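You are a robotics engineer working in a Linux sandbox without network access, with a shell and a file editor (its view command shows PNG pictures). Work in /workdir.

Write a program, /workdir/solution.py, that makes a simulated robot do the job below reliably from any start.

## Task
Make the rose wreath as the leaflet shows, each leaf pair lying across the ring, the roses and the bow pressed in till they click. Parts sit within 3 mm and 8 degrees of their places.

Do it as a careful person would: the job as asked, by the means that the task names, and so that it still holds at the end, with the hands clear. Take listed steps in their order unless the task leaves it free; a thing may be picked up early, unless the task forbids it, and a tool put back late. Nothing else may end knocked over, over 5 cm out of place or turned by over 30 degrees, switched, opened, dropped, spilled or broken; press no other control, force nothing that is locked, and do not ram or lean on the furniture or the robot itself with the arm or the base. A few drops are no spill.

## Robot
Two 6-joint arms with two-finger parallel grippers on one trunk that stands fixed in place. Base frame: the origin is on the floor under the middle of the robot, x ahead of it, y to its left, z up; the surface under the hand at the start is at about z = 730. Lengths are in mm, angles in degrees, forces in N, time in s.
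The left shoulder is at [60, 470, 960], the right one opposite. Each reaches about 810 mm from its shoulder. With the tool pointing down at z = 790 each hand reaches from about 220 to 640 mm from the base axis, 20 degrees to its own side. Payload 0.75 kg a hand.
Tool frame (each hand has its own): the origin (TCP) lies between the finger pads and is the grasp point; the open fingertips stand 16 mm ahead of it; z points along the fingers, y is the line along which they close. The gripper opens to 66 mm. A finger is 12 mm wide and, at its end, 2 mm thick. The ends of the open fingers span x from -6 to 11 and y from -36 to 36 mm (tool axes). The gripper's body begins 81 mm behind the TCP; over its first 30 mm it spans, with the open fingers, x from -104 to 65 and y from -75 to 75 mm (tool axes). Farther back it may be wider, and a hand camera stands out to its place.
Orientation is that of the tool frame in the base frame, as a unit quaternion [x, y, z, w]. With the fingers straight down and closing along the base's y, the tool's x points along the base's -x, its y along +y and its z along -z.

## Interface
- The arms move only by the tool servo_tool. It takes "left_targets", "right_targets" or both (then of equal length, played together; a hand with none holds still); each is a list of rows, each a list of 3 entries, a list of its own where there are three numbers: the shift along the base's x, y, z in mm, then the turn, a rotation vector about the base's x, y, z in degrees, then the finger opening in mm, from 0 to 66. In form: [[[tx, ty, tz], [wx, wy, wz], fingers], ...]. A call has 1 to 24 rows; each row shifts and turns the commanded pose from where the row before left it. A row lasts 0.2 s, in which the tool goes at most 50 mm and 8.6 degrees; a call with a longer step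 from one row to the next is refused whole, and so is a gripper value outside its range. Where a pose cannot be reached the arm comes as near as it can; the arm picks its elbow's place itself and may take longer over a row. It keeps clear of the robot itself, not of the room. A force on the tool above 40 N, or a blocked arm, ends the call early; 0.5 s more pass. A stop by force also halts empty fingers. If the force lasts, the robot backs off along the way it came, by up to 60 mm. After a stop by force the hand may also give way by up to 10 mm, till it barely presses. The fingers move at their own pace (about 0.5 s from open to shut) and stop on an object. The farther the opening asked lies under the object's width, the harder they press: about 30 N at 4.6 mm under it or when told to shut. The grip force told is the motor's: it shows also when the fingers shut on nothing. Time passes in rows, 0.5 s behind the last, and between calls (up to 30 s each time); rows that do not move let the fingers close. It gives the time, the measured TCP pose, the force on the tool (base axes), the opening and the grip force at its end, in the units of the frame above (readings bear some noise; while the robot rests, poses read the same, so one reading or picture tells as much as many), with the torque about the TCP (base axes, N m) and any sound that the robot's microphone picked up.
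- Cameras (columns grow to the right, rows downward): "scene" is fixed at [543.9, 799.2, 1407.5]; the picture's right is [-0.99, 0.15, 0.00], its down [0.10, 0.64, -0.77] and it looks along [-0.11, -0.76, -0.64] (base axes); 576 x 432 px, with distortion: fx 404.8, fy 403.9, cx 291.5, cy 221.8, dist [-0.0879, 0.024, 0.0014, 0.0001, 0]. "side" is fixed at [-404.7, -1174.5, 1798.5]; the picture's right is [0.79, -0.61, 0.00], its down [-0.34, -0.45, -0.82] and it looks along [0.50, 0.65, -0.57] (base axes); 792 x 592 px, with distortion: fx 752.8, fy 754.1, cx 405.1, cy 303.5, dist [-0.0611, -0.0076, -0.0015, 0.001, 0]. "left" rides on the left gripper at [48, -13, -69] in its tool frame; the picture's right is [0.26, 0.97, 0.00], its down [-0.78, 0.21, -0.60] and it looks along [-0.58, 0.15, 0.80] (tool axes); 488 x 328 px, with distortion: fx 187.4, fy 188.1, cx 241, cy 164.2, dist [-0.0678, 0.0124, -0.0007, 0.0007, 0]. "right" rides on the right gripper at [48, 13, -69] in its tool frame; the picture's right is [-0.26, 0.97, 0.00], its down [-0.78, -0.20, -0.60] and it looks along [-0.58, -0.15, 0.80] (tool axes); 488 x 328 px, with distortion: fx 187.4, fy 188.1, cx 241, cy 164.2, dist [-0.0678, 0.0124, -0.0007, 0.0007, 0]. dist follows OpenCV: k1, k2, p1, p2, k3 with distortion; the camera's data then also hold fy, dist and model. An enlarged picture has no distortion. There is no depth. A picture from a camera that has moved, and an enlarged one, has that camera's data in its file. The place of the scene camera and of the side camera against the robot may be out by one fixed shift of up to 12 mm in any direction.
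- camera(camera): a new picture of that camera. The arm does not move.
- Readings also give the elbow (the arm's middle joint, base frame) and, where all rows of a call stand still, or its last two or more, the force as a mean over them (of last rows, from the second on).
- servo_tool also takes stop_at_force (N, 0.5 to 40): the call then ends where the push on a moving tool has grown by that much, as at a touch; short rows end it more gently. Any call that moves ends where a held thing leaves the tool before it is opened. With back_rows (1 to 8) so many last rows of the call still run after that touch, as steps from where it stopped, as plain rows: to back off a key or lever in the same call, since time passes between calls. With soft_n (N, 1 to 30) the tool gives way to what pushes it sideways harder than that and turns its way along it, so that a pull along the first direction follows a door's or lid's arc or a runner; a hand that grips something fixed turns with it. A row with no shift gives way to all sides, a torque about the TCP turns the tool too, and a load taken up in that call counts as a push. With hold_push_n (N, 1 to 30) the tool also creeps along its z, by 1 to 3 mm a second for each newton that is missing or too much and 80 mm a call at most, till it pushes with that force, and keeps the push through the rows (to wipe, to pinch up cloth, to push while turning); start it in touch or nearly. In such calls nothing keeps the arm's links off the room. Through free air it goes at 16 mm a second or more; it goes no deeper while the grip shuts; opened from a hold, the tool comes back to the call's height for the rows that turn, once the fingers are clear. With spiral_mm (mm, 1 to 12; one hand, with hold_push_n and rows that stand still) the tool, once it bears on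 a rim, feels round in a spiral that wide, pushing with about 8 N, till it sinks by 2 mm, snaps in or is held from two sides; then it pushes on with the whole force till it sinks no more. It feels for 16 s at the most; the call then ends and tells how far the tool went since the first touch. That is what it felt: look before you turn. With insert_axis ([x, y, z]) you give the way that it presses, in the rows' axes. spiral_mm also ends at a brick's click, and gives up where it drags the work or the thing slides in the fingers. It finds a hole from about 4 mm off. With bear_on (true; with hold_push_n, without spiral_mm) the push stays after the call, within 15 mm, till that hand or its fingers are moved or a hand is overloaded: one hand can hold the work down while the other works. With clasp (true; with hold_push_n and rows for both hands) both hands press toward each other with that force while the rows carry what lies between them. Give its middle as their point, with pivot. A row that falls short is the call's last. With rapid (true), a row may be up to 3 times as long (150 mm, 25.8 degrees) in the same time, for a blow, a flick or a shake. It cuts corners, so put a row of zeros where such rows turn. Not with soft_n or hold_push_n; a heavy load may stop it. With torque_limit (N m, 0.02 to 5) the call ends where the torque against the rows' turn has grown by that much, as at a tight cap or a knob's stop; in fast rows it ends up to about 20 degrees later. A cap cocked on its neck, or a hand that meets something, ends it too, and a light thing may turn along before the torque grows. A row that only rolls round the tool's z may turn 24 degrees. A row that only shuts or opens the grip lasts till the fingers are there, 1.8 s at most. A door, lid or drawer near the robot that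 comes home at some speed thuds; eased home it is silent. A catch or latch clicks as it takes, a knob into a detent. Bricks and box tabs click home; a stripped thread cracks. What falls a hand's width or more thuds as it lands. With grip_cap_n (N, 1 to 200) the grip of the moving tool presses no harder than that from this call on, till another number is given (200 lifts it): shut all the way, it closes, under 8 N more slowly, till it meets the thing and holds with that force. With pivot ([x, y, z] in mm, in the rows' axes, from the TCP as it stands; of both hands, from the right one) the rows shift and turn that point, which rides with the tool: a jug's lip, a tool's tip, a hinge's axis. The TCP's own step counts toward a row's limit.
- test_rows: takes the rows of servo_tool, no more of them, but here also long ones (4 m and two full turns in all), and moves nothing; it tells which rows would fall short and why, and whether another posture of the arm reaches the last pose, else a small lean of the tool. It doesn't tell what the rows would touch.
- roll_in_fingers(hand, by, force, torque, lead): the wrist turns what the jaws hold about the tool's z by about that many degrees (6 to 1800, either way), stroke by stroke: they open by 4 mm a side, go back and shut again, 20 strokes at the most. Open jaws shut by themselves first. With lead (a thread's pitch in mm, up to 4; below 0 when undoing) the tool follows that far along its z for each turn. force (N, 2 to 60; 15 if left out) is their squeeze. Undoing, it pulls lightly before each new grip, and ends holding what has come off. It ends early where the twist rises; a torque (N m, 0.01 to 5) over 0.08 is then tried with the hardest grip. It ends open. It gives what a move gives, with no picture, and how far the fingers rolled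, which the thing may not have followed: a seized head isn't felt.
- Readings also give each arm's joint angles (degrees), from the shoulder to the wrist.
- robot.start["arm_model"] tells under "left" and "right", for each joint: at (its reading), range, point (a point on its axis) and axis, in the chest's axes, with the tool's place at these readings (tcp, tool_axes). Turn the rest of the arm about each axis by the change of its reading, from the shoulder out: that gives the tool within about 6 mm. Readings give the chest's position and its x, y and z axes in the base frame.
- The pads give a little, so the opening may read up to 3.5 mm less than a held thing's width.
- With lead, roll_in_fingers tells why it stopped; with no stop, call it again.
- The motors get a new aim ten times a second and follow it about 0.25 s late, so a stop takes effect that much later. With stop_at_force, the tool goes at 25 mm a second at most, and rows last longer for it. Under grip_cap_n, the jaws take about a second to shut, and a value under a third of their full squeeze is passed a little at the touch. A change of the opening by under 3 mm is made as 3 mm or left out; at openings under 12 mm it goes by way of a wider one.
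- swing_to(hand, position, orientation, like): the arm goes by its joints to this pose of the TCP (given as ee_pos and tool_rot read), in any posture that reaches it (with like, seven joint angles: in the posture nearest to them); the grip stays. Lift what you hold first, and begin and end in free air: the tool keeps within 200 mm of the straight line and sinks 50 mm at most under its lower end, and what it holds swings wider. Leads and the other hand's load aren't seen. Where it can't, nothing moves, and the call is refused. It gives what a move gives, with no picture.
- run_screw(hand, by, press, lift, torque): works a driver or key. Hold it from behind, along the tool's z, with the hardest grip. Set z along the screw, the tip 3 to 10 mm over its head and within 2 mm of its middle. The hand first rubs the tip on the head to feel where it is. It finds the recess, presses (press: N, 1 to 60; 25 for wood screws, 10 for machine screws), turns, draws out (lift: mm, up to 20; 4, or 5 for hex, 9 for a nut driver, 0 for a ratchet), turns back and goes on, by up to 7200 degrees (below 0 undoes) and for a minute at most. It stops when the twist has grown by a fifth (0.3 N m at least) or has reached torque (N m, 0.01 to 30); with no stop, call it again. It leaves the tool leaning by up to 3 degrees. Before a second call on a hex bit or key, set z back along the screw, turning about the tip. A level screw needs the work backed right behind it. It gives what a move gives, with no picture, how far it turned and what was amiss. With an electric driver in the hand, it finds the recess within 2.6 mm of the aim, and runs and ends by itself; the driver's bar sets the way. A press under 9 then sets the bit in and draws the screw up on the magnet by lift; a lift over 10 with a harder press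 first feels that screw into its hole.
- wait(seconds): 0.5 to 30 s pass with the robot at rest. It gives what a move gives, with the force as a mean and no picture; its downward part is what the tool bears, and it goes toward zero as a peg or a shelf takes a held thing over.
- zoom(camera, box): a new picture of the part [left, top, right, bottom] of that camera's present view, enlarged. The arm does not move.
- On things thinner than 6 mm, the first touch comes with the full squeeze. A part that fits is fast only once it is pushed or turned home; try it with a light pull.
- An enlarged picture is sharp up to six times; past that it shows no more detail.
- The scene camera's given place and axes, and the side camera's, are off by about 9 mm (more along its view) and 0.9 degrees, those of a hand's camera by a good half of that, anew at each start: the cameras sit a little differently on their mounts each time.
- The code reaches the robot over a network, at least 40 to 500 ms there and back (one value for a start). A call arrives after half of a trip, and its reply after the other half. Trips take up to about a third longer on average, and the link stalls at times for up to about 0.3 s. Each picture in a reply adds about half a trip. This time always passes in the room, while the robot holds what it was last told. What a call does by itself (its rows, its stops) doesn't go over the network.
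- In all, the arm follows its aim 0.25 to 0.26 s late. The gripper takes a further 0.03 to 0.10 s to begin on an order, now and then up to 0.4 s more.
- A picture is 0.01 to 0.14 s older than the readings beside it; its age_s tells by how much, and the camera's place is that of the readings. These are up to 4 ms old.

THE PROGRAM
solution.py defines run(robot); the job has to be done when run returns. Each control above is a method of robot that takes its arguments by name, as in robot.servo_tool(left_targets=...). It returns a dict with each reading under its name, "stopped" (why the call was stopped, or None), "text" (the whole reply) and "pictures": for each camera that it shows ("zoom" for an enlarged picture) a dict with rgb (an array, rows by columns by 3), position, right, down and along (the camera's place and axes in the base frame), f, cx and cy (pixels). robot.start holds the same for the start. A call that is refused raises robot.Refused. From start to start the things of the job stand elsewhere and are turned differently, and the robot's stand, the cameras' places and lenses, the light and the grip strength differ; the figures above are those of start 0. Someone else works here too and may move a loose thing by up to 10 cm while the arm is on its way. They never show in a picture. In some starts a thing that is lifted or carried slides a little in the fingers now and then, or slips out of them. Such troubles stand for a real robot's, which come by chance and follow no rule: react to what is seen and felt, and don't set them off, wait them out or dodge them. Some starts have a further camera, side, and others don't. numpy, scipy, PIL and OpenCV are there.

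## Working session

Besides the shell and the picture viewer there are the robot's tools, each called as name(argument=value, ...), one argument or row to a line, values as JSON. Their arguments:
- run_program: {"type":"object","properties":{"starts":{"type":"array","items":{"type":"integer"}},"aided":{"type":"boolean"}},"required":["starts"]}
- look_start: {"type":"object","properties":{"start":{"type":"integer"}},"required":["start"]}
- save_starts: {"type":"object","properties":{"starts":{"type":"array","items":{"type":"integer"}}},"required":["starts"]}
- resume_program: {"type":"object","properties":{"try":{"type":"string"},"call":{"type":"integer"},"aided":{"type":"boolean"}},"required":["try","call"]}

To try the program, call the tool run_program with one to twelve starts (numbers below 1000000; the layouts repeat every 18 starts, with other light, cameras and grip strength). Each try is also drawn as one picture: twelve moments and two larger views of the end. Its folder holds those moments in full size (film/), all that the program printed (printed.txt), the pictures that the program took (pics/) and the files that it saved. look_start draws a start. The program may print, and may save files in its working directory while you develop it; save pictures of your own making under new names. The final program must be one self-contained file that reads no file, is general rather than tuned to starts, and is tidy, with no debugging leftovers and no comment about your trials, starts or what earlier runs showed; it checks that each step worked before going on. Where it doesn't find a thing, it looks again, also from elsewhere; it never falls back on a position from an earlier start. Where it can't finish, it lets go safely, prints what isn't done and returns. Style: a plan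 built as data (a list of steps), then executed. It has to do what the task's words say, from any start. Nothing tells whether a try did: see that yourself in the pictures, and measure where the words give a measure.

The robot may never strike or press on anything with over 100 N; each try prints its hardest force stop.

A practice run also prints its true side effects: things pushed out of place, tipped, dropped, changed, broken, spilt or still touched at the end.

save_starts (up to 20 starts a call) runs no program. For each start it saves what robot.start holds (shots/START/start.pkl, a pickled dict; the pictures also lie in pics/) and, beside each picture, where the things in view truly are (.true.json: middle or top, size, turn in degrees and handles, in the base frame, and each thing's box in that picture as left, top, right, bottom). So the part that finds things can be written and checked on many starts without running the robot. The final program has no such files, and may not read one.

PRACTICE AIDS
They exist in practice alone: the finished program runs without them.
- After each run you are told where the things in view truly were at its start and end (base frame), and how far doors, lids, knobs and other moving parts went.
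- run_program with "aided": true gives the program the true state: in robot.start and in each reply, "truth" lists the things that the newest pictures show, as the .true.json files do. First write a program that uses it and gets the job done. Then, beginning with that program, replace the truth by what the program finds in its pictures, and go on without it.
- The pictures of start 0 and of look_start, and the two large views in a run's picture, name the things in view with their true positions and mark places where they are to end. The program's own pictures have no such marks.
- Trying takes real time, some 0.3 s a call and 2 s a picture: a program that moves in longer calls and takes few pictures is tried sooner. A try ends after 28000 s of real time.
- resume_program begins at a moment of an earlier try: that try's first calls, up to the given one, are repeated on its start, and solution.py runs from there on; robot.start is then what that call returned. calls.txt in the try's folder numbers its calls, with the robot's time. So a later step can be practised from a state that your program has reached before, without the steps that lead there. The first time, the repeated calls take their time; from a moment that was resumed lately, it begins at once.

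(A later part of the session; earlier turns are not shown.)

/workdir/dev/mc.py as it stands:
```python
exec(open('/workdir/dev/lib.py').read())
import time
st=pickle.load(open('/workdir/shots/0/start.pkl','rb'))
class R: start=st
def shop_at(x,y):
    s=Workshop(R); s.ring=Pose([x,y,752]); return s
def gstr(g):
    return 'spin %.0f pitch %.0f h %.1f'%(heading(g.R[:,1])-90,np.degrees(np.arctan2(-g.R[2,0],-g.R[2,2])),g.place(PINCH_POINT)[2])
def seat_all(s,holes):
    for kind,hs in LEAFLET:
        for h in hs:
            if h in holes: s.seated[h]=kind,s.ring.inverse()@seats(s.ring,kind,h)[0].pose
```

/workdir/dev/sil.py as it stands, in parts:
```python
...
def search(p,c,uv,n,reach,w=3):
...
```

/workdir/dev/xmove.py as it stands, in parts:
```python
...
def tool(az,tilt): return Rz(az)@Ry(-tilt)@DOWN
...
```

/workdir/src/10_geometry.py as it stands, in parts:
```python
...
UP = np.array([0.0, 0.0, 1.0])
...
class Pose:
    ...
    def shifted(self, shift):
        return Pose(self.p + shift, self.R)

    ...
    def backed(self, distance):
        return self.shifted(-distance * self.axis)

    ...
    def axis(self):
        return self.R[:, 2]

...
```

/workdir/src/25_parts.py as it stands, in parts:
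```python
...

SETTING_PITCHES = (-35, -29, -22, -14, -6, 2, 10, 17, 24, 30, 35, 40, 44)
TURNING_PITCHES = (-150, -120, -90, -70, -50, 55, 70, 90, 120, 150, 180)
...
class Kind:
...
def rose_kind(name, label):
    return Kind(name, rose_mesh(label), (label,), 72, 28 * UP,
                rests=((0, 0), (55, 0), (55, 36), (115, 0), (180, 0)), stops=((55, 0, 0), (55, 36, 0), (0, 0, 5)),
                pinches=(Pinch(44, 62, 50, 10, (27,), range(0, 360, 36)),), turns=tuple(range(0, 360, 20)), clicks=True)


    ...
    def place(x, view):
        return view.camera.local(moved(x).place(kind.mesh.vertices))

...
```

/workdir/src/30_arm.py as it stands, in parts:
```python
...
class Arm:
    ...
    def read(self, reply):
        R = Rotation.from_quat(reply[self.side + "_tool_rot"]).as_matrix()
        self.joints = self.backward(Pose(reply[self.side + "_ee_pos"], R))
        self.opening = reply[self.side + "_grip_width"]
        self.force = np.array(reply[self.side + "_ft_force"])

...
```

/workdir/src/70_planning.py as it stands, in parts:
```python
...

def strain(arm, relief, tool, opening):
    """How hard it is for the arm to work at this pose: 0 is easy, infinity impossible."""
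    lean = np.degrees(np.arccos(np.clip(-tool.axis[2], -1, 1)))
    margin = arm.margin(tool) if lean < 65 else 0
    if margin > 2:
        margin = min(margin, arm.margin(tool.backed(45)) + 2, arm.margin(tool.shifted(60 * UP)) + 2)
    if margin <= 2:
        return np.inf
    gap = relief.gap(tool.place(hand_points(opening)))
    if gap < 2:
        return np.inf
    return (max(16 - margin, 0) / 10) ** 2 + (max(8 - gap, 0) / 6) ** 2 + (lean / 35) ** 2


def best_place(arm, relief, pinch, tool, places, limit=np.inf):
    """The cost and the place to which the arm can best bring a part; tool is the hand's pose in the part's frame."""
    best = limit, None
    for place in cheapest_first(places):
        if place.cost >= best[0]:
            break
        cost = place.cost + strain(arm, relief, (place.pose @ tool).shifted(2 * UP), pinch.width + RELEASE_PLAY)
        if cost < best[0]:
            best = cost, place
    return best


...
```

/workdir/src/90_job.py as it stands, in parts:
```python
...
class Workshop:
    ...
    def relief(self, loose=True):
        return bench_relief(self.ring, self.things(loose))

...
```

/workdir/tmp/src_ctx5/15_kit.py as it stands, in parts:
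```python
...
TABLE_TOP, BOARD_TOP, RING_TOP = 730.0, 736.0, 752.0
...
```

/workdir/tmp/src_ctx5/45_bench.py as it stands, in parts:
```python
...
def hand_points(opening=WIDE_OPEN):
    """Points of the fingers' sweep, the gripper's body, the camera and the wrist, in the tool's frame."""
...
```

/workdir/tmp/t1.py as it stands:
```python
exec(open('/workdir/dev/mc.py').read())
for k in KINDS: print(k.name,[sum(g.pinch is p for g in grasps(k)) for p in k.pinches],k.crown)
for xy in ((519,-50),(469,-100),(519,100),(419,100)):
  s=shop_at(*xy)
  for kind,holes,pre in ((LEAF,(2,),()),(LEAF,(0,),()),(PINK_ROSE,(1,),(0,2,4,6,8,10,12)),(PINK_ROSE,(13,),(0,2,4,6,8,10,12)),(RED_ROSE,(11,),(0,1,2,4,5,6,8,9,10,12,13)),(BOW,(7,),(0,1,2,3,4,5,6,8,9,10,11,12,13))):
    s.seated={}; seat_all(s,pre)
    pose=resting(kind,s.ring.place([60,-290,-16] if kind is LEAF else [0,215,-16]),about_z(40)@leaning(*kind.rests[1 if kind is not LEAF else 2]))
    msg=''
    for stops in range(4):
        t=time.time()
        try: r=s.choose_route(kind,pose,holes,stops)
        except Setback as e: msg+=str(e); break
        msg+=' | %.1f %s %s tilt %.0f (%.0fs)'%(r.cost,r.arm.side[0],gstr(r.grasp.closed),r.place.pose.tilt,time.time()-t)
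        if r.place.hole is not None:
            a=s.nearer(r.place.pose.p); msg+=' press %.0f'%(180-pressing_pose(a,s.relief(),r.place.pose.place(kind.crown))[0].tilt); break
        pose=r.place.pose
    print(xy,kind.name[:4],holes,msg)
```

```bash
cd /workdir; python3 - <<'EOF'
p='/workdir/src/70_planning.py'; s=open(p).read()
a=s.index('def strain'); b=s.index('def best_place')
s=s[:a]+'''def strain(arm, relief, tool, opening):
    """How hard it is for the arm to work at this pose: 0 is easy, infinity impossible."""
    lean = np.degrees(np.arccos(np.clip(-tool.axis[2], -1, 1)))
    margin = arm.margin(tool) if lean < 65 else 0
    if margin > 0:
        margin = min(margin, arm.margin(tool.backed(45)) + 2, arm.margin(tool.shifted(60 * UP)) + 2)
    if margin <= 0:
        return np.inf
    gap = relief.gap(tool.place(hand_points(opening)))
    if gap < (-2 if tool.p[2] > RING_TOP + 15 else 1):
        return np.inf
    return ((max(16 - margin, 0) / 10) ** 2 + max(3 - margin, 0) + (max(8 - gap, 0) / 6) ** 2 + max(2 - gap, 0) / 2
            + (lean / 35) ** 2)


'''+s[b:]
open(p,'w').write(s)
p='/workdir/src/25_parts.py'; s=open(p).read()
s=s.replace("35, 40, 44)","35, 40, 44, 48)").replace("turns=tuple(range(0, 360, 20))","turns=tuple(range(0, 360, 8))")
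open(p,'w').write(s)
EOF
python3 tmp/t1.py | head -6; ./b.sh dev/spy.py dev/trace.py
```

```text
leaf pair [432, 234] [ 0.  0. 33.]
pink rose [250] [ 0.   0.  38.9]
red rose [250] [ 0.   0.  38.9]
bow [240, 216] [ 0.   0.  34.9]
(519, -50) leaf (2,)  | 10.6 r spin 90 pitch -50 h 26.5 tilt 65 (1s) | 3.7 l spin -90 pitch 40 h 27.5 tilt 0 (0s) press 39
(519, -50) leaf (0,)  | 11.6 r spin -90 pitch 48 h 27.5 tilt 0 (1s) | 4.2 r spin -150 pitch 40 h 25.5 tilt 0 (0s) press 45
```

```bash
cd /workdir; python3 tmp/t1.py 2>&1| sed -n '7,14p'
```

```text
(519, -50) pink (1,)  | 4.2 l spin -180 pitch 48 h 27.0 tilt 0 (0s) press 48
(519, -50) pink (13,)  | 4.9 l spin -180 pitch 55 h 27.0 tilt 55 (2s) | 1.8 r spin 0 pitch -29 h 27.0 tilt 0 (0s) press 30
(519, -50) red  (11,)  | 4.3 l spin -180 pitch 55 h 27.0 tilt 55 (2s) | 1.3 r spin 0 pitch -29 h 27.0 tilt 0 (0s) press 3
(519, -50) bow (7,)  | 3.8 l spin -180 pitch -22 h 33.0 tilt 0 (0s) press 0
(469, -100) leaf (2,)  | 7.0 r spin -60 pitch 40 h 29.5 tilt 0 (1s) press 27
(469, -100) leaf (0,)  | 3.9 r spin 90 pitch -35 h 26.5 tilt 0 (0s) press 18
(469, -100) pink (1,)  | 3.8 l spin -180 pitch 48 h 27.0 tilt 0 (0s) press 24
(469, -100) pink (13,)  | 4.2 l spin -180 pitch 55 h 27.0 tilt 55 (2s) | 1.2 r spin 0 pitch -29 h 27.0 tilt 0 (0s) press 9
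```

run_program(
  starts=[2,7,15,1],
  aided=true,
)

```text
start 2: the program ran to its end; ended at 2486 s after 1333 calls; force stops 0; side effects: none; picture: runs/029_start2/film.png
truly, at the start (base frame, mm): leaf pair middle [364.0, -293.0, 752.0], turned 84.0 degrees; leaf pair middle [461.0, -275.0, 755.0], turned -90.0 degrees; leaf pair middle [523.0, -275.0, 755.0], turned -90.0 degrees; leaf pair middle [619.0, -284.0, 752.0], turned -114.0 degrees; leaf pair middle [399.0, -390.0, 755.0], turned -90.0 degrees; leaf pair middle [436.0, -490.0, 746.0], turned -116.0 degrees; leaf pair middle [585.0, -415.0, 752.0], turned -58.0 degrees; ribbon bow middle [458.0, 132.0, 747.0], turned 44.0 degrees; pink rose middle [638.0, 391.0, 750.0], turned 140.0 degrees; red rose middle [404.0, 368.0, 750.0], turned 72.0 degrees; pink rose middle [499.0, 367.0, 750.0], turned -38.0 degrees; pink rose middle [422.0, 264.0, 756.0], turned 165.0 degrees; red rose middle [499.0, 224.0, 759.0], turned -90.0 degrees; pink rose middle [627.0, 276.0, 756.0], turned 60.0 degrees; wreath project board middle [514.0, -50.0, 741.0], turned -90.0 degrees; wreath ring middle [533.0, -50.0, 744.0], turned -90.0 degrees
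truly, at the end (base frame, mm): leaf pair middle [426.0, -14.0, 755.0], turned 157.0 degrees; leaf pair middle [585.0, -125.0, 755.0], turned 131.0 degrees; leaf pair middle [490.0, 44.0, 755.0], turned -73.0 degrees; leaf pair middle [575.0, 31.0, 755.0], turned -125.0 degrees; leaf pair middle [503.0, -150.0, 755.0], turned -101.0 degrees; leaf pair middle [431.0, -101.0, 755.0], turned -151.0 degrees; leaf pair middle [618.0, -44.0, 755.0], turned 3.0 degrees; ribbon bow middle [404.0, -59.0, 757.0], turned -86.0 degrees; pink rose middle [611.0, -89.0, 759.0], turned -152.0 degrees; red rose middle [548.0, -147.0, 759.0], turned 22.0 degrees; pink rose middle [462.0, -134.0, 759.0], turned -25.0 degrees; pink rose middle [606.0, -1.0, 759.0], turned 27.0 degrees; red rose middle [534.0, 48.0, 759.0], turned 19.0 degrees; pink rose middle [451.0, 22.0, 759.0], turned -23.0 degrees

start 7: the program ran to its end; ended at 1754 s after 1005 calls; force stops 0; side effects: none; picture: runs/029_start7/film.png
truly, at the start (base frame, mm): leaf pair middle [372.0, -378.0, 746.0], turned 160.0 degrees; leaf pair middle [409.0, -206.0, 745.0], turned 148.0 degrees; leaf pair middle [523.0, -175.0, 755.0], turned -90.0 degrees; leaf pair middle [647.0, -210.0, 752.0], turned 12.0 degrees; leaf pair middle [399.0, -290.0, 755.0], turned -90.0 degrees; leaf pair middle [476.0, -365.0, 746.0], turned 5.0 degrees; leaf pair middle [567.0, -308.0, 752.0], turned -120.0 degrees; ribbon bow middle [606.0, 231.0, 747.0], turned 142.0 degrees; pink rose middle [418.0, 468.0, 750.0], turned 10.0 degrees; red rose middle [499.0, 405.0, 759.0], turned -90.0 degrees; pink rose middle [632.0, 444.0, 747.0], turned 179.0 degrees; pink rose middle [636.0, 387.0, 756.0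], turned -164.0 degrees; red rose middle [499.0, 325.0, 759.0], turned -90.0 degrees; pink rose middle [527.0, 500.0, 750.0], turned 57.0 degrees; wreath ring middle [533.0, 50.0, 744.0], turned -90.0 degrees; wreath project board middle [514.0, 50.0, 741.0], turned -90.0 degrees
truly, at the end (base frame, mm): leaf pair middle [498.0, 147.0, 755.0], turned 104.0 degrees; leaf pair middle [430.0, 93.0, 755.0], turned -28.0 degrees; leaf pair middle [581.0, -29.0, 755.0], turned -52.0 degrees; leaf pair middle [497.0, -48.0, 755.0], turned 77.0 degrees; leaf pair middle [582.0, 127.0, 755.0], turned -131.0 degrees; leaf pair middle [620.0, 48.0, 755.0], turned 177.0 degrees; leaf pair middle [429.0, 6.0, 755.0], turned -155.0 degrees; ribbon bow middle [405.0, 50.0, 757.0], turned -90.0 degrees; pink rose middle [457.0, 128.0, 759.0], turned 177.0 degrees; red rose middle [541.0, -49.0, 759.0], turned -6.0 degrees; pink rose middle [456.0, -29.0, 759.0], turned -141.0 degrees; pink rose middle [610.0, 92.0, 759.0], turned 95.0 degrees; red rose middle [543.0, 147.0, 759.0], turned 28.0 degrees; pink rose middle [609.0, 5.0, 759.0], turned 92.0 degrees

start 15: the program ran to its end; ended at 1436 s after 841 calls; force stops 0; side effects: none; picture: runs/029_start15/film.png
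truly, at the start (base frame, mm): leaf pair middle [324.0, -483.0, 752.0], turned -15.0 degrees; leaf pair middle [291.0, -395.0, 746.0], turned 83.0 degrees; leaf pair middle [472.0, -308.0, 755.0], turned 93.0 degrees; leaf pair middle [574.0, -345.0, 752.0], turned -39.0 degrees; leaf pair middle [370.0, -538.0, 746.0], turned -11.0 degrees; leaf pair middle [405.0, -361.0, 752.0], turned -95.0 degrees; leaf pair middle [539.0, -452.0, 752.0], turned -135.0 degrees; ribbon bow middle [322.0, 80.0, 749.0], turned -39.0 degrees; pink rose middle [364.0, 254.0, 759.0], turned -90.0 degrees; red rose middle [607.0, 361.0, 750.0], turned -64.0 degrees; pink rose middle [481.0, 318.0, 750.0], turned 21.0 degrees; pink rose middle [573.0, 270.0, 756.0], turned 131.0 degrees; red rose middle [449.0, 174.0, 759.0], turned -90.0 degrees; pink rose middle [534.0, 174.0, 759.0], turned -90.0 degrees; wreath ring middle [483.0, -100.0, 744.0], turned -90.0 degrees; wreath project board middle [464.0, -100.0, 741.0], turned -90.0 degrees
truly, at the end (base frame, mm): leaf pair middle [448.0, -200.0, 755.0], turned 77.0 degrees; leaf pair middle [533.0, -180.0, 755.0], turned -50.0 degrees; leaf pair middle [531.0, -23.0, 755.0], turned 52.0 degrees; leaf pair middle [570.0, -101.0, 755.0], turned 0.0 degrees; leaf pair middle [380.0, -146.0, 755.0], turned 26.0 degrees; leaf pair middle [447.0, -5.0, 755.0], turned -78.0 degrees; leaf pair middle [380.0, -59.0, 755.0], turned -26.0 degrees; ribbon bow middle [356.0, -102.0, 757.0], turned -92.0 degrees; pink rose middle [560.0, -145.0, 759.0], turned -180.0 degrees; red rose middle [493.0, -200.0, 759.0], turned -119.0 degrees; pink rose middle [560.0, -57.0, 759.0], turned 64.0 degrees; pink rose middle [408.0, -180.0, 759.0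], turned 70.0 degrees; red rose middle [492.0, -4.0, 759.0], turned 4.0 degrees; pink rose middle [407.0, -25.0, 759.0], turned -60.0 degrees; wreath ring middle [483.0, -102.0, 744.0], turned -90.0 degrees; wreath project board middle [464.0, -100.0, 741.0], turned -90.0 degrees
truly, parts that move: pink box lid flap turns from 90 (shut) to 0 (open) degrees: 0 at the start, 0 to 0 on the way, 0 at the end

start 1: the program ran to its end; ended at 2060 s after 1013 calls; force stops 0; side effects: none; picture: runs/029_start1/film.png
truly, at the start (base frame, mm): leaf pair middle [298.0, -243.0, 745.0], turned -148.0 degrees; leaf pair middle [237.0, -305.0, 746.0], turned 98.0 degrees; leaf pair middle [519.0, -416.0, 752.0], turned -164.0 degrees; leaf pair middle [525.0, -331.0, 752.0], turned 146.0 degrees; leaf pair middle [429.0, -493.0, 746.0], turned 102.0 degrees; leaf pair middle [317.0, -493.0, 746.0], turned -168.0 degrees; leaf pair middle [365.0, -350.0, 752.0], turned -130.0 degrees; ribbon bow middle [280.0, 129.0, 747.0], turned -113.0 degrees; pink rose middle [305.0, 388.0, 750.0], turned 134.0 degrees; red rose middle [386.0, 368.0, 744.0], turned 24.0 degrees; pink rose middle [325.0, 269.0, 756.0], turned 44.0 degrees; pink rose middle [520.0, 391.0, 750.0], turned 93.0 degrees; red rose middle [399.0, 224.0, 759.0], turned -90.0 degrees; pink rose middle [526.0, 227.0, 756.0], turned 156.0 degrees; wreath ring middle [433.0, -50.0, 744.0], turned -90.0 degrees; wreath project board middle [414.0, -50.0, 741.0], turned -90.0 degrees
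truly, at the end (base frame, mm): leaf pair middle [481.0, 29.0, 755.0], turned 53.0 degrees; leaf pair middle [481.0, -127.0, 755.0], turned 128.0 degrees; leaf pair middle [328.0, -6.0, 755.0], turned -26.0 degrees; leaf pair middle [518.0, -49.0, 755.0], turned -178.0 degrees; leaf pair middle [396.0, -147.0, 755.0], turned -104.0 degrees; leaf pair middle [328.0, -93.0, 755.0], turned 25.0 degrees; leaf pair middle [396.0, 48.0, 755.0], turned 103.0 degrees; ribbon bow middle [304.0, -50.0, 757.0], turned -89.0 degrees; pink rose middle [508.0, -92.0, 759.0], turned 74.0 degrees; red rose middle [441.0, -147.0, 759.0], turned -87.0 degrees; pink rose middle [508.0, -6.0, 759.0], turned -90.0 degrees; pink rose middle [356.0, 28.0, 759.0], turned -97.0 degrees; red rose middle [440.0, 49.0, 759.0], turned 91.0 degrees; pink rose middle [356.0, -127.0, 759.0], turned 38.0 degrees
```

```bash
cd /workdir; cat > dev/s.sh <<'EOF'
#!/bin/bash
# short summary of a log
grep -E 'setback|PRESS|PUTDOWN|stopped: [a-zA-Z]|END|Error|not done|track|move stopped' $1/log.txt | cut -c1-${2:-130}
EOF
chmod +x dev/s.sh; for s in 2 7 15 1; do echo == $s; dev/s.sh runs/029_start$s; done
```

```text
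== 2
   # 212 stopped: stopped in row 18 (right hand): the held thing left the tool; the commanded pose is now the measured one | 
  #212 move stopped right stopped in row 18 (right hand): the held thing left the tool; the commanded pose is now the measured
  setback: the leaf pair could not be brought to its place: stopped in row 18 (right hand): the held thing left the tool; the comm
  #218 track [0. 0. 0.] 0.0
  setback: the leaf pair is not in hole 0
  #463 track [-1.8  0.1  0. ] 3.7
  setback: the leaf pair is no longer where it was seen
  #576 track [0. 0. 0.] 3.7
  #684 PRESS True left lean 48 TRUE pink [600.1   2.5 759. ] yaw 27.0 tilt 0
  #784 PRESS True left lean 6 TRUE pink [449.1  26.5 759. ] yaw -23.0 tilt 0
  #837 PRESS True right lean 0 TRUE pink [ 457.1 -129.5  759. ] yaw -26.0 tilt 0
  #865 PUTDOWN [389.4  79.1 737.3] tilt 55
  #930 PRESS False right lean 33 TRUE pink [607.1 -86.5 760. ] yaw -144.0 tilt 0
  #949 PRESS False right lean 33 TRUE pink [606.1 -86.5 760. ] yaw -151.0 tilt 0
  #1044 move stopped left out of reach
  setback: the red rose could not be brought to its place: out of reach
  #1064 track [0. 0. 0.] 3.7
  #1136 PRESS True left lean 18 TRUE red  [532.1  52.5 759. ] yaw 19.0 tilt 0
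  #1168 PUTDOWN [388.5  80.3 737.2] tilt 55
  #1224 PRESS True right lean 6 TRUE red  [ 543.1 -141.5  759. ] yaw 21.0 tilt 0
  #1277 PRESS True right lean 0 TRUE ribb [400.1 -54.5 757. ] yaw -86.0 tilt 0
  #1314 PRESS True right lean 33 TRUE pink [607.1 -84.5 759. ] yaw -152.0 tilt 0
END calls 1333 robot time 2485.8 real 1576 cpu 79
== 7
  #300 PUTDOWN [374. -75. 736.] tilt 0
  #371 PUTDOWN [374. -75. 736.] tilt 0
  #518 PUTDOWN [374. -75. 736.] tilt 0
  #631 PRESS True left lean 30 TRUE pink [599.  92. 759.] yaw 96.0 tilt 0
  #692 PRESS True right lean 8 TRUE pink [448. -32. 759.] yaw -140.0 tilt 0
  #743 PRESS True left lean 1 TRUE pink [448. 122. 759.] yaw 177.0 tilt 0
  #802 PRESS True right lean 48 TRUE pink [600.   1. 759.] yaw 92.0 tilt 0
  #860 PRESS True left lean 3 TRUE red  [534. 142. 759.] yaw 28.0 tilt 0
  #908 PRESS True right lean 21 TRUE red  [532. -54. 759.] yaw -6.0 tilt 0
  #984 PRESS True left lean 0 TRUE ribb [395.  45. 757.] yaw -90.0 tilt 0
END calls 1005 robot time 1754.2 real 1008 cpu 65
== 15
  #416 PRESS True right lean 0 TRUE pink [418.7 -26.8 759. ] yaw -60.0 tilt 0
  #442 PUTDOWN [363.2  21.9 737.2] tilt 55
  #496 PRESS True right lean 9 TRUE pink [ 570.7 -146.8  759. ] yaw -180.0 tilt 0
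  #523 PUTDOWN [363.2  21.9 737.2] tilt 55
  #578 PRESS True right lean 0 TRUE pink [ 419.7 -182.8  759. ] yaw 70.0 tilt 0
  #636 PRESS True right lean 27 TRUE pink [571.7 -58.8 759. ] yaw 64.0 tilt 0
  #690 PRESS True right lean 21 TRUE red  [503.7  -6.8 759. ] yaw 4.0 tilt 0
  #719 PUTDOWN [363.2  21.9 737.2] tilt 55
  #768 PRESS True right lean 0 TRUE red  [ 504.7 -202.8  759. ] yaw -119.0 tilt 0
  #821 PRESS True right lean 1 TRUE ribb [ 367.7 -104.8  757. ] yaw -92.0 tilt 0
END calls 841 robot time 1435.7 real 752 cpu 73
== 1
  #103 PUTDOWN [392.9 -61.9 737.9] tilt 65
  setback: the leaf pair got away from the closing fingers
  #277 track [0. 0. 0.] 0.0
  #527 PRESS True right lean 0 TRUE pink [ 346.9 -129.9  759. ] yaw 38.0 tilt 0
  #588 PRESS True right lean 24 TRUE pink [497.9  -7.9 759. ] yaw -89.0 tilt 0
  #648 PRESS True left lean 0 TRUE pink [345.9  25.1 759. ] yaw -97.0 tilt 0
  #674 PUTDOWN [429.5 -60.8 737.2] tilt 55
  #726 PRESS True right lean 6 TRUE pink [498.9 -93.9 759. ] yaw 75.0 tilt 0
  #810 PRESS True left lean 0 TRUE red  [428.9  45.1 759. ] yaw 92.0 tilt 0
  #934 PRESS True right lean 0 TRUE red  [ 429.9 -149.9  759. ] yaw -87.0 tilt 0
  #993 PRESS True right lean 0 TRUE ribb [292.9 -52.9 757. ] yaw -89.0 tilt 0
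END calls 1013 robot time 2059.9 real 1240 cpu 61
```

View /workdir/runs/029_start2/film.png

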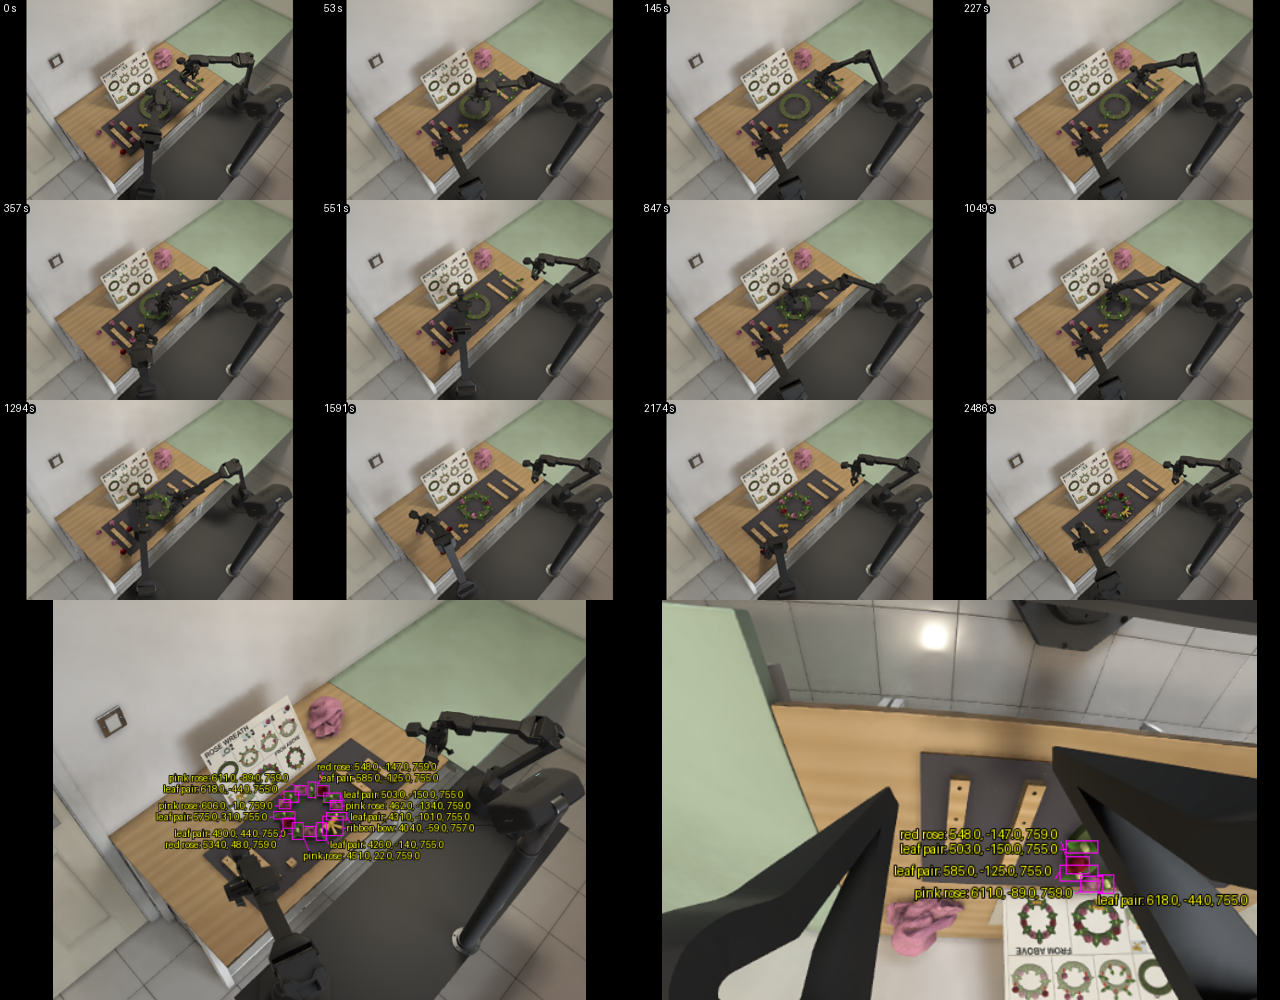

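```bash
cd /workdir; f=runs/029_start2/log.txt; grep -E 'bear|PRESS' $f | cut -c1-120 | sed -n '1,75p'
```

```text
  #679   bear 5 z 778.1 drift [0.2 1.2] F [-4.3  2.1  6.7] 
  #680   bear 10 z 777.8 drift [0.4 2.6] F [ 1.9 -0.1 12. ] 
  #681   bear 14 z 776.6 drift [-0.9  2.6] F [ 3.9 -5.8 14.3] 
  #682   bear 0 z 777.7 drift [1.2 1.4] F [-6.1  5.3  2.2] 
  #684 PRESS True left lean 48 TRUE pink [600.1   2.5 759. ] yaw 27.0 tilt 0
  #778   bear 5 z 777.2 drift [-1.   2.1] F [-2.9  3.   6.3] 
  #779   bear 10 z 776.7 drift [-0.4  1.8] F [ 3.2 -2.2 13.7] 
  #780   bear 14 z 776.3 drift [-0.1  1.6] F [ 1.  -0.2 15.6] 
  #781   bear 18 z 775.8 drift [-0.3  1.7] F [ 2.4 -1.5 19.1] 
  #782   bear 0 z 776.2 drift [-1.8  2.9] F [-5.6  6.1  0.7] 
  #784 PRESS True left lean 6 TRUE pink [449.1  26.5 759. ] yaw -23.0 tilt 0
  #832   bear 5 z 779.1 drift [-0.  -0.3] F [-0.4 -1.3  4.6] 
  #833   bear 10 z 778.7 drift [ 0. -0.] F [-3.5 -3.5 12.9] 
  #834   bear 14 z 777.4 drift [-0.2 -0. ] F [ 2.5 -0.4 17.5] 
  #835   bear 0 z 777.9 drift [-0.4 -0.6] F [ 0.4 -0.6  1.3] 
  #837 PRESS True right lean 0 TRUE pink [ 457.1 -129.5  759. ] yaw -26.0 tilt 0
  #921   bear 5 z 779.1 drift [-0.5 -1. ] F [-3.9 -2.1  8.5] 
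  #922   bear 10 z 778.4 drift [-1.4 -2.4] F [ 5.6  4.6 11.9] 
  #923   bear 14 z 778.4 drift [-2.4 -3. ] F [ 3.6  1.7 15.3] 
  #924   bear 18 z 778.3 drift [-2.9 -3.5] F [ 4.5  3.6 18.6] 
  #925   bear 22 z 778.2 drift [-3.1 -3.9] F [ 2.4  2.1 23.7] 
  #926   bear 26 z 778.1 drift [-3.6 -4.4] F [ 2.7  2.  26. ] 
  #927   bear 30 z 778.0 drift [-4.3 -4.8] F [12.1  7.8 30.3] 
  #928   bear 0 z 779.4 drift [-0.6 -0.9] F [-8.  -4.9  4.6] 
  #930 PRESS False right lean 33 TRUE pink [607.1 -86.5 760. ] yaw -144.0 tilt 0
  #940   bear 5 z 779.3 drift [-0.8 -0.4] F [ 0.7 -0.1  6.1] 
  #941   bear 10 z 778.9 drift [-1.4 -0.9] F [ 4.8  2.6 11. ] 
  #942   bear 14 z 778.2 drift [-2.4 -2.3] F [ 2.   0.2 16.4] 
  #943   bear 18 z 778.0 drift [-2.4 -2.6] F [ 4.   1.6 20.4] 
  #944   bear 22 z 778.0 drift [-2.9 -2.9] F [ 5.   2.3 23.9] 
  #945   bear 26 z 777.8 drift [-3.6 -3. ] F [ 6.4  3.  27.5] 
  #946   bear 30 z 777.8 drift [-3.9 -3.4] F [12.2  6.6 30.2] 
  #947   bear 0 z 779.5 drift [-1.2 -0.6] F [-1.9 -2.3  3.3] 
  #949 PRESS False right lean 33 TRUE pink [606.1 -86.5 760. ] yaw -151.0 tilt 0
  #1130   bear 5 z 777.4 drift [ 0.  -0.3] F [ 2.  -2.4  8. ] 
  #1131   bear 10 z 777.3 drift [-0.1  0.1] F [-2.6  1.7 10.5] 
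  #1132   bear 14 z 776.9 drift [0.2 0.5] F [-1.9  1.9 16.8] 
  #1133   bear 18 z 775.8 drift [0.3 0.1] F [-1.6  1.2 18.8] 
  #1134   bear 0 z 776.4 drift [ 0.3 -0.3] F [-2.  -0.1  3.8] 
  #1136 PRESS True left lean 18 TRUE red  [532.1  52.5 759. ] yaw 19.0 tilt 0
  #1219   bear 5 z 778.3 drift [0.1 0.9] F [-3.6 -2.2  6.9] 
  #1220   bear 10 z 778.1 drift [-0.1  0.7] F [-2.8 -1.2 10.8] 
  #1221   bear 14 z 777.2 drift [-0.9  1. ] F [-0.3  0.  14.6] 
  #1222   bear 0 z 777.4 drift [-0.1  0.8] F [-1.1 -0.3  2.5] 
  #1224 PRESS True right lean 6 TRUE red  [ 543.1 -141.5  759. ] yaw 21.0 tilt 0
  #1271   bear 5 z 775.3 drift [-2.7 -0.7] F [-1.8 -1.8  8.4] 
  #1272   bear 10 z 775.2 drift [-2.9 -0.7] F [-3.1 -2.9 13.9] 
  #1273   bear 14 z 775.0 drift [-2.9 -0.7] F [ 1.5  2.6 17.4] 
  #1274   bear 18 z 774.2 drift [-3.2 -0.9] F [ 2.1  1.2 21.6] 
  #1275   bear 0 z 774.3 drift [-3.2 -0.9] F [-4.3 -4.   1.8] 
  #1277 PRESS True right lean 0 TRUE ribb [400.1 -54.5 757. ] yaw -86.0 tilt 0
  #1309   bear 5 z 778.8 drift [-0.3 -1.1] F [ 0.  -1.4  7.1] 
  #1310   bear 10 z 778.3 drift [-0.6 -2. ] F [ 4.   2.2 11.8] 
  #1311   bear 14 z 777.8 drift [-1.1 -3.2] F [ 6.6  2.5 16.2] 
  #1312   bear 0 z 778.0 drift [-0.  -2.4] F [-1.3 -2.2  3.4] 
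  #1314 PRESS True right lean 33 TRUE pink [607.1 -84.5 759. ] yaw -152.0 tilt 0
```

```bash
cd /workdir; f=runs/029_start2/log.txt; awk '/^  #3[5-9][0-9] |^  #4[0-6][0-9] |setback/' $f | grep -v 'bring' | cut -c1-250 | tail -42
```

```text
  #360 sight f 0.83 0.83 g 6.3 sq 0.01 dheld [ 1.2 -2.5 -0.2] [1.1 0.4 0.1] off [0. 0. 0.] tip [ 398.9 -387.1  794.8] c [ 398.5 -386.8  811.3] yaw 90.1 tilt 1.6 TRUE leaf [ 399.1 -386.5  810. ] yaw -90.0 tilt 1
  #363 sight f 0.84 g 6.3 sq 0.02 dheld [-0.   0.3 -0.1] [-1.  -0.  -0.1] off [0. 0. 0.] tip [ 493.3 -141.7  789.7] c [ 493.6 -141.8  806.2] yaw 77.3 tilt 1.1 TRUE leaf [ 494.1 -141.5  806. ] yaw -103.0 tilt 1
  #363 lookout [-200.9  227.2  134.2] margin 10
  #366 eyelet moved [ 3.3 -1.9  0. ]
  #367 sight f 0.86 g 6.3 sq 0.01 dheld [-0.2 -0.3  0.3] [ 1.  -0.5 -0.1] off [ 1.2  1.3 -0.3] rel [-1.8  2.7 12.7] rot [ 1.1 -0.3 -0.1] F [0.5 0.6 1.9] [ 493.1 -143.5  781. ] yaw -103.0 tilt 1
  #371 sight f 0.85 g 6.3 sq 0.01 dheld [ 0.1  0.1 -0.1] [-0.2 -0.   0. ] off [ 1.2  1.2 -0.2] rel [-0.4  0.3 -3.5] rot [ 1.4 -0.2  0.1] F [-3.  -0.7  2. ] [ 495.1 -145.5  765. ] yaw -103.0 tilt 2
  #374 sight f 0.84 g 6.3 sq 0.00 dheld [-0.1  0.1  0.2] [-0.2  0.  -0. ] off [ 1.1  1.1 -0.1] rel [-0.2  0.4 -6.7] rot [1.4 0.  0.2] F [-3.1 -1.6  2.1] [ 495.1 -145.5  762. ] yaw -103.0 tilt 2
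  #375 twist 0.0 sink 3.8 [ 496.9 -144.5  742.6] F [-3.1 -1.   1.3]
  #378 refine 0.93 d [-0.3  0.7 -0.4] tip [ 494.9 -145.2  738.8] c [ 494.8 -145.2  755.3] yaw 76.4 tilt 0.2 TRUE leaf [ 495.1 -145.5  755. ] yaw -104.0 tilt 0
  #384 recognise 0.95 tip [ 580.6 -411.5  736.2] c [ 580.6 -411.5  752.7] yaw 122.3 tilt 0.3 TRUE leaf [ 581.1 -410.5  752. ] yaw -58.0 tilt 0
  #384 colours True [  8.4 -10.  -10.  -10. ]
  #384 route 4.44 right hole 0 spin -150 pitch 44 h 25.5 roll 0 picklean 44 margins 25 6 [615.1 -45.5 739. ] tilt 0 w 13
  #388 settle 3.0 calls 2 [-1.5  0.2 -2.1]
  #389 refine 0.91 d [ 0.1  0.7 -0.1] tip [ 580.6 -410.7  736.1] c [ 580.6 -410.7  752.6] yaw 122.3 tilt 0.1 TRUE leaf [ 581.1 -410.5  752. ] yaw -58.0 tilt 0
  #391 settle 2.0 calls 2 [ 1.2 -0.   1.2]
  #392 settle 1.5 calls 1 [ 0.   1.  -0.7]
  #396 sight f 0.60 0.72 g 6.7 sq 0.08 dheld [-0.2 -1.6 -1.1] [-1.7 11.6 -1.7] off [0. 0. 0.] tip [ 578.5 -415.1  794.2] c [ 581.5 -416.4  810.3] yaw 123.4 tilt 11.4 TRUE leaf [ 585.1 -417.5  809. ] yaw -48.0 tilt 13
  #399 sight f 0.63 g 6.9 sq 0.08 dheld [-0.2 -0.5  0.9] [-0.8  0.3 -2.5] off [0. 0. 0.] tip [608.3 -38.8 785.9] c [608.5 -38.5 802.4] yaw -176.1 tilt 1.4 TRUE leaf [611.1 -37.5 802. ] yaw 10.0 tilt 2
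  #399 lookout [-44.2 300.  134.2] margin 19
  #402 eyelet moved [ 0.2 -1.8  0. ]
  #403 sight f 0.81 g 6.9 sq 0.02 dheld [-0.4 -0.1  0.9] [-3.4  0.9 -3.4] off [1.9 0.3 0.6] rel [-0.6 10.8 14.9] rot [0.4 0.2 6.9] F [-0.9 -1.2  2.4] [614.1 -36.5 783. ] yaw 9.0 tilt 1
  #407 sight f 0.77 g 6.9 sq 0.02 dheld [-0.2  0.1  0.3] [-1.7 -0.5 -1.3] off [1.7 0.1 1.1] rel [-1.5  3.2 -1. ] rot [ 2.4 -2.1  3.5] F [1.3 1.1 2.6] [613.1 -44.5 766. ] yaw 4.0 tilt 3
  #410 eyelet moved [-1.6  0.9  0. ]
  #411 sight f 0.84 g 6.7 sq -0.00 dheld [-0.2 -0.   0.2] [-0.5  0.1  0.3] off [0.4 1.9 1.3] rel [ 1.5 -3.1  8.6] rot [ 0.6 -0.2 -0.3] F [ 1.5  1.2 -2. ] [615.1 -51.5 776. ] yaw 0.0 tilt 1
  #415 sight f 0.81 g 6.7 sq 0.00 dheld [0.1 0.1 0.2] [ 0.2 -0.1  0.4] off [0.9 1.9 1.4] rel [2.3 0.2 1.3] rot [ 0.7 -0.7 -1.3] F [-4.  -3.9  6.6] [616.1 -48.5 768. ] yaw -1.0 tilt 1
  #417 eyelet moved [0.3 0.5 0. ]
  #418 sight f 0.85 g 6.7 sq -0.02 dheld [-0.3 -0.   0.5] [-0.3  0.1 -0.4] off [0.8 0.2 0.8] rel [ 0.   1.5 10.1] rot [ 0.9 -1.  -0.5] F [ 4.9  3.9 -4.4] [613.1 -44.5 778. ] yaw -1.0 tilt 1
  #421 sight f 0.75 g 6.7 sq -0.01 dheld [-0.1  0.1  0.1] [-0.7 -0.3 -0.3] off [0.8 0.2 0.8] rel [-0.2  1.6 -3.3] rot [ 1.2 -1.3  0.1] F [-2.7 -1.9  3.6] [613.1 -45.5 764. ] yaw -1.0 tilt 2
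  #424 sight f 0.73 g 6.7 sq -0.02 dheld [-0.1  0.1  0.1] [ 0.1 -0.   0.4] off [0.8 0.2 0.6] rel [-0.3  1.7 -5.3] rot [ 2.  -1.1 -0.2] F [1.8 2.2 1.9] [613.1 -45.5 762. ] yaw 0.0 tilt 2
  #425 twist 0.0 sink 5.2 [613.9 -43.  742. ] F [-1.8 -1.6  3.8]
  #428 refine 0.69 d [-1.6  3.   0.6] tip [611.5 -43.1 738.9] c [611.6 -43.1 755.4] yaw -160.2 tilt 0.4 TRUE leaf [613.1 -43.5 755. ] yaw 21.0 tilt 0
  #434 settle 3.0 calls 2 [ 0.7 -0.1  0.2]
  #435 refine 0.78 d [ 1.2  0.1 -0.5] tip [612.8 -43.3 738.4] c [612.8 -43.  754.9] yaw -160.2 tilt 1.0 TRUE leaf [613.1 -43.5 755. ] yaw 21.0 tilt 0
  #440 settle 2.0 calls 5 [-2.4 -0.4 -2.9]
  #445 settle 1.5 calls 5 [-0.9 -1.1 -1.5]
  #447 sight f 0.08 0.17 0.53 0.10 0.10 0.43 g 6.5 sq 0.07 dheld [ 1.8 -1.1 -2.9] [-15.5  -2.2 -15. ] off [0. 0. 0.] tip [610.9 -46.3 739.6] c [610.7 -46.7 756.1] yaw -138.6 tilt 1.5 TRUE leaf [613.1 -43.5 756. ] yaw 47.0 tilt 3
  #455 twist -41.4 sink 0.0 [609.2 -40.7 739.1] F [3.7 1.4 4.3]
  #458 refine 0.25 d [1.6 3.  1.7] tip [610.5 -37.6 740.8] c [611.4 -38.3 757.2] yaw -176.1 tilt 4.0 TRUE leaf [612.1 -38.5 755. ] yaw -30.0 tilt 0
  setback: the leaf pair is not in hole 0
  #463 track [-1.8  0.1  0. ] 3.7
  setback: the leaf pair is no longer where it was seen
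  setback: the red rose could not be brought to its place: out of reach
```

```bash
cd /workdir; cat > dev/turns.py <<'EOF'
import sys,re,glob
for d in sys.argv[1:]:
    L=open(d+'/log.txt').read().split('\n'); route=''
    for i,l in enumerate(L):
        if ' route ' in l: route=l
        if ' twist ' in l:
            nxt=[m for m in L[i+1:i+4] if 'refine' in m]
            h=re.search(r'hole (\w+) spin (\S+) pitch (\S+) h (\S+)',route)
            if nxt and ('leaf' in nxt[0] or 'ribb' in nxt[0]) and h and h[1]!='None':
                y=float(re.findall(r'yaw (\S+)',nxt[0])[-1]); e=(y-int(h[1])*360/14-(90 if 'ribb' in nxt[0] else 0)+90)%180-90
                if abs(e)>3 or 'sink 0.0' in l: print(d[5:],l.split()[0],'hole',h[1],'spin %d'%((float(h[2])+90)%180-90),'pitch',h[3],'h',h[4],' '.join(l.split()[1:5]),'-> err %.0f'%e)
EOF
python3 dev/turns.py runs/026_* runs/029_*; f=runs/029_start2/log.txt; awk '/^  #10[0-4][0-9] /' $f | grep -v 'bring' | cut -c1-250 | tail -16
```

```text
026_start0 #154 hole 0 spin 30 pitch -35 h 25.5 twist 0.0 sink 4.4 -> err 17
026_start0 #173 hole 0 spin 30 pitch -35 h 25.5 twist -17.8 sink 0.0 -> err 10
026_start0 #190 hole 0 spin 30 pitch -35 h 25.5 twist -9.5 sink 0.0 -> err -8
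026_start0 #209 hole 0 spin 30 pitch -35 h 25.5 twist 12.0 sink 0.0 -> err -5
026_start0 #224 hole 0 spin 30 pitch -35 h 25.5 twist 4.5 sink 0.0 -> err -2
026_start0 #258 hole 4 spin -30 pitch -35 h 25.5 twist 2.3 sink 3.2 -> err -6
026_start0 #273 hole 4 spin -30 pitch -35 h 25.5 twist 3.1 sink 0.0 -> err -1
026_start15 #133 hole 0 spin 15 pitch -22 h 24.5 twist 0.0 sink 6.3 -> err 9
026_start15 #147 hole 0 spin 15 pitch -22 h 24.5 twist -10.8 sink 0.0 -> err 1
026_start3 #107 hole 0 spin 30 pitch -35 h 25.5 twist 0.0 sink 4.7 -> err 13
026_start3 #128 hole 0 spin 30 pitch -35 h 25.5 twist -15.9 sink 0.0 -> err 6
026_start3 #144 hole 0 spin 30 pitch -35 h 25.5 twist -6.4 sink 0.0 -> err 1
029_start1 #175 hole 0 spin 15 pitch -22 h 24.5 twist 0.0 sink 5.9 -> err 6
029_start1 #194 hole 0 spin 15 pitch -22 h 24.5 twist -4.7 sink 0.0 -> err 1
029_start1 #234 hole 4 spin -15 pitch -22 h 24.5 twist 0.0 sink 3.5 -> err -17
029_start1 #250 hole 4 spin -15 pitch -22 h 24.5 twist 16.9 sink 0.0 -> err 0
029_start15 #163 hole 0 spin 15 pitch -22 h 24.5 twist 0.0 sink 5.1 -> err 4
029_start15 #176 hole 0 spin 15 pitch -22 h 24.5 twist -4.9 sink 0.0 -> err 0
029_start2 #102 hole 4 spin -30 pitch -29 h 25.5 twist 0.0 sink 5.3 -> err -5
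029_start2 #118 hole 4 spin -30 pitch -29 h 25.5 twist 5.0 sink 0.0 -> err 1
029_start2 #294 hole 2 spin -90 pitch 40 h 27.5 twist 0.0 sink 2.0 -> err 4
029_start2 #308 hole 2 spin -90 pitch 40 h 27.5 twist -5.4 sink 0.0 -> err 1
029_start2 #425 hole 0 spin 30 pitch 44 h 25.5 twist 0.0 sink 5.2 -> err 21
029_start2 #455 hole 0 spin 30 pitch 44 h 25.5 twist -41.4 sink 0.0 -> err -30
029_start2 #507 hole 0 spin 30 pitch 44 h 25.5 twist 28.1 sink 0.0 -> err -4
029_start2 #522 hole 0 spin 30 pitch 44 h 25.5 twist 8.1 sink 0.0 -> err 15
029_start2 #537 hole 0 spin 30 pitch 44 h 25.5 twist -11.1 sink 0.0 -> err 13
029_start2 #559 hole 0 spin 30 pitch 44 h 25.5 twist -13.8 sink 0.0 -> err 3
029_start2 #623 hole 8 spin -75 pitch 35 h 28.5 twist 0.0 sink 5.9 -> err 3
029_start2 #1257 hole 7 spin 0 pitch -22 h 33.0 twist 0.0 sink 5.5 -> err 4
029_start7 #251 hole 8 spin 0 pitch -14 h 24.5 twist 0.0 sink 5.2 -> err 4
029_start7 #266 hole 8 spin 0 pitch -14 h 24.5 twist -4.8 sink 0.0 -> err 0
  #1007 sight f 0.88 g 42.4 sq -0.01 dheld [-0.1  0.1 -0. ] [-0.1 -0.1 -0.1] off [0.  0.4 0.6] rel [-0.1  0.2 -1.5] rot [ 0.1 -0.  -0.2] F [-2.1  4.2  2.4] [531.1  50.5 770. ] yaw -25.0 tilt 2
  #1009 eyelet moved [ 0.2 -0.1  0. ]
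  #1010 sight f 0.89 g 42.4 sq -0.01 dheld [-0.   0.1 -0.1] [-0.2 -0.1 -0. ] off [-1.8 -1.1  0.8] rel [-1.6 -1.3  6.9] rot [ 0.1  0.1 -0.4] F [ 0.8 -0.4 -2.3] [533.1  51.5 778. ] yaw -25.0 tilt 1
  #1014 sight f 0.88 g 42.4 sq -0.01 dheld [-1.  -0.1 -0.6] [ 0.6 -2.  -0.1] off [-1.8 -0.8  1.4] rel [0.1 0.8 1.3] rot [ 0.8  1.4 -0.3] F [ 0.8 -0.1  4.6] [535.1  53.5 772. ] yaw -25.0 tilt 3
  #1016 eyelet moved [-0.1  0.   0. ]
  #1017 sight f 0.89 g 42.4 sq -0.01 dheld [ 0.  -0.1  0.1] [ 0.2  0.1 -0. ] off [-0.5  0.   0.7] rel [0.  1.5 6.7] rot [ 0.7  1.3 -0.2] F [ 4.6 -3.5 -3.5] [533.1  53.5 778. ] yaw -25.0 tilt 3
  #1020 sight f 0.85 g 42.4 sq -0.02 dheld [-0.9  0.1 -0.8] [-0.  -2.2  0.1] off [-0.5  0.2  0.9] rel [-1.3 -0.2 -1.4] rot [ 1.8  2.7 -0.9] F [-1.2  2.1  2.6] [532.1  50.5 769. ] yaw -26.0 tilt 5
  #1022 eyelet moved [-0.9  0.3  0. ]
  #1023 sight f 0.89 g 42.4 sq -0.01 dheld [-0.1  0.1 -0.1] [-0.2 -0.4 -0.6] off [-2.  -1.6  1.3] rel [-2.8 -1.8  6.9] rot [-0.4  1.1 -0.3] F [ 4.5 -5.1 -2.8] [531.1  51.5 777. ] yaw -26.0 tilt 2
  #1027 sight f 0.86 g 42.4 sq -0.01 dheld [-1.8 -0.3 -1.7] [ 0.7 -4.6 -0.2] off [-2.  -1.5  1.4] rel [-0.7  0.1  1.3] rot [ 1.7  4.3 -0.3] F [-3.5  2.4  5.3] [535.1  54.5 772. ] yaw -26.0 tilt 6
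  #1030 eyelet moved [-0. -0.  0.]
  #1031 sight f 0.89 g 42.4 sq -0.01 dheld [-0.2  0.   0.2] [-0.1 -0.1  0. ] off [-0.9 -0.5  0.9] rel [-5.6 -1.7  6.9] rot [-0.3  1.5 -0.9] F [ 3.  -3.6 -3.6] [527.1  50.5 778. ] yaw -26.0 tilt 3
  #1035 sight f 0.85 g 42.2 sq -0.03 dheld [-2.   0.  -1.9] [ 0.8 -5.3 -0.3] off [-0.9 -0.1  1.3] rel [-1.5  2.5  0.4] rot [ 2.6  6.  -1.3] F [-2.4  4.   4.8] [531.1  52.5 771. ] yaw -27.0 tilt 8
  #1040 eyelet moved [0.4 0.6 0. ]
  #1041 sight f 0.86 g 42.2 sq -0.01 dheld [ 0.1  0.1 -0.5] [-0.2 -0.4 -0.5] off [-1.   0.1  0.8] rel [-18.9  -2.8   1. ] rot [ 0.7  5.5 -2.3] F [ 2.1 -3.7 -2.6] [515.1  49.5 772. ] yaw -28.0 tilt 7
  #1044 move stopped left out of reach
```

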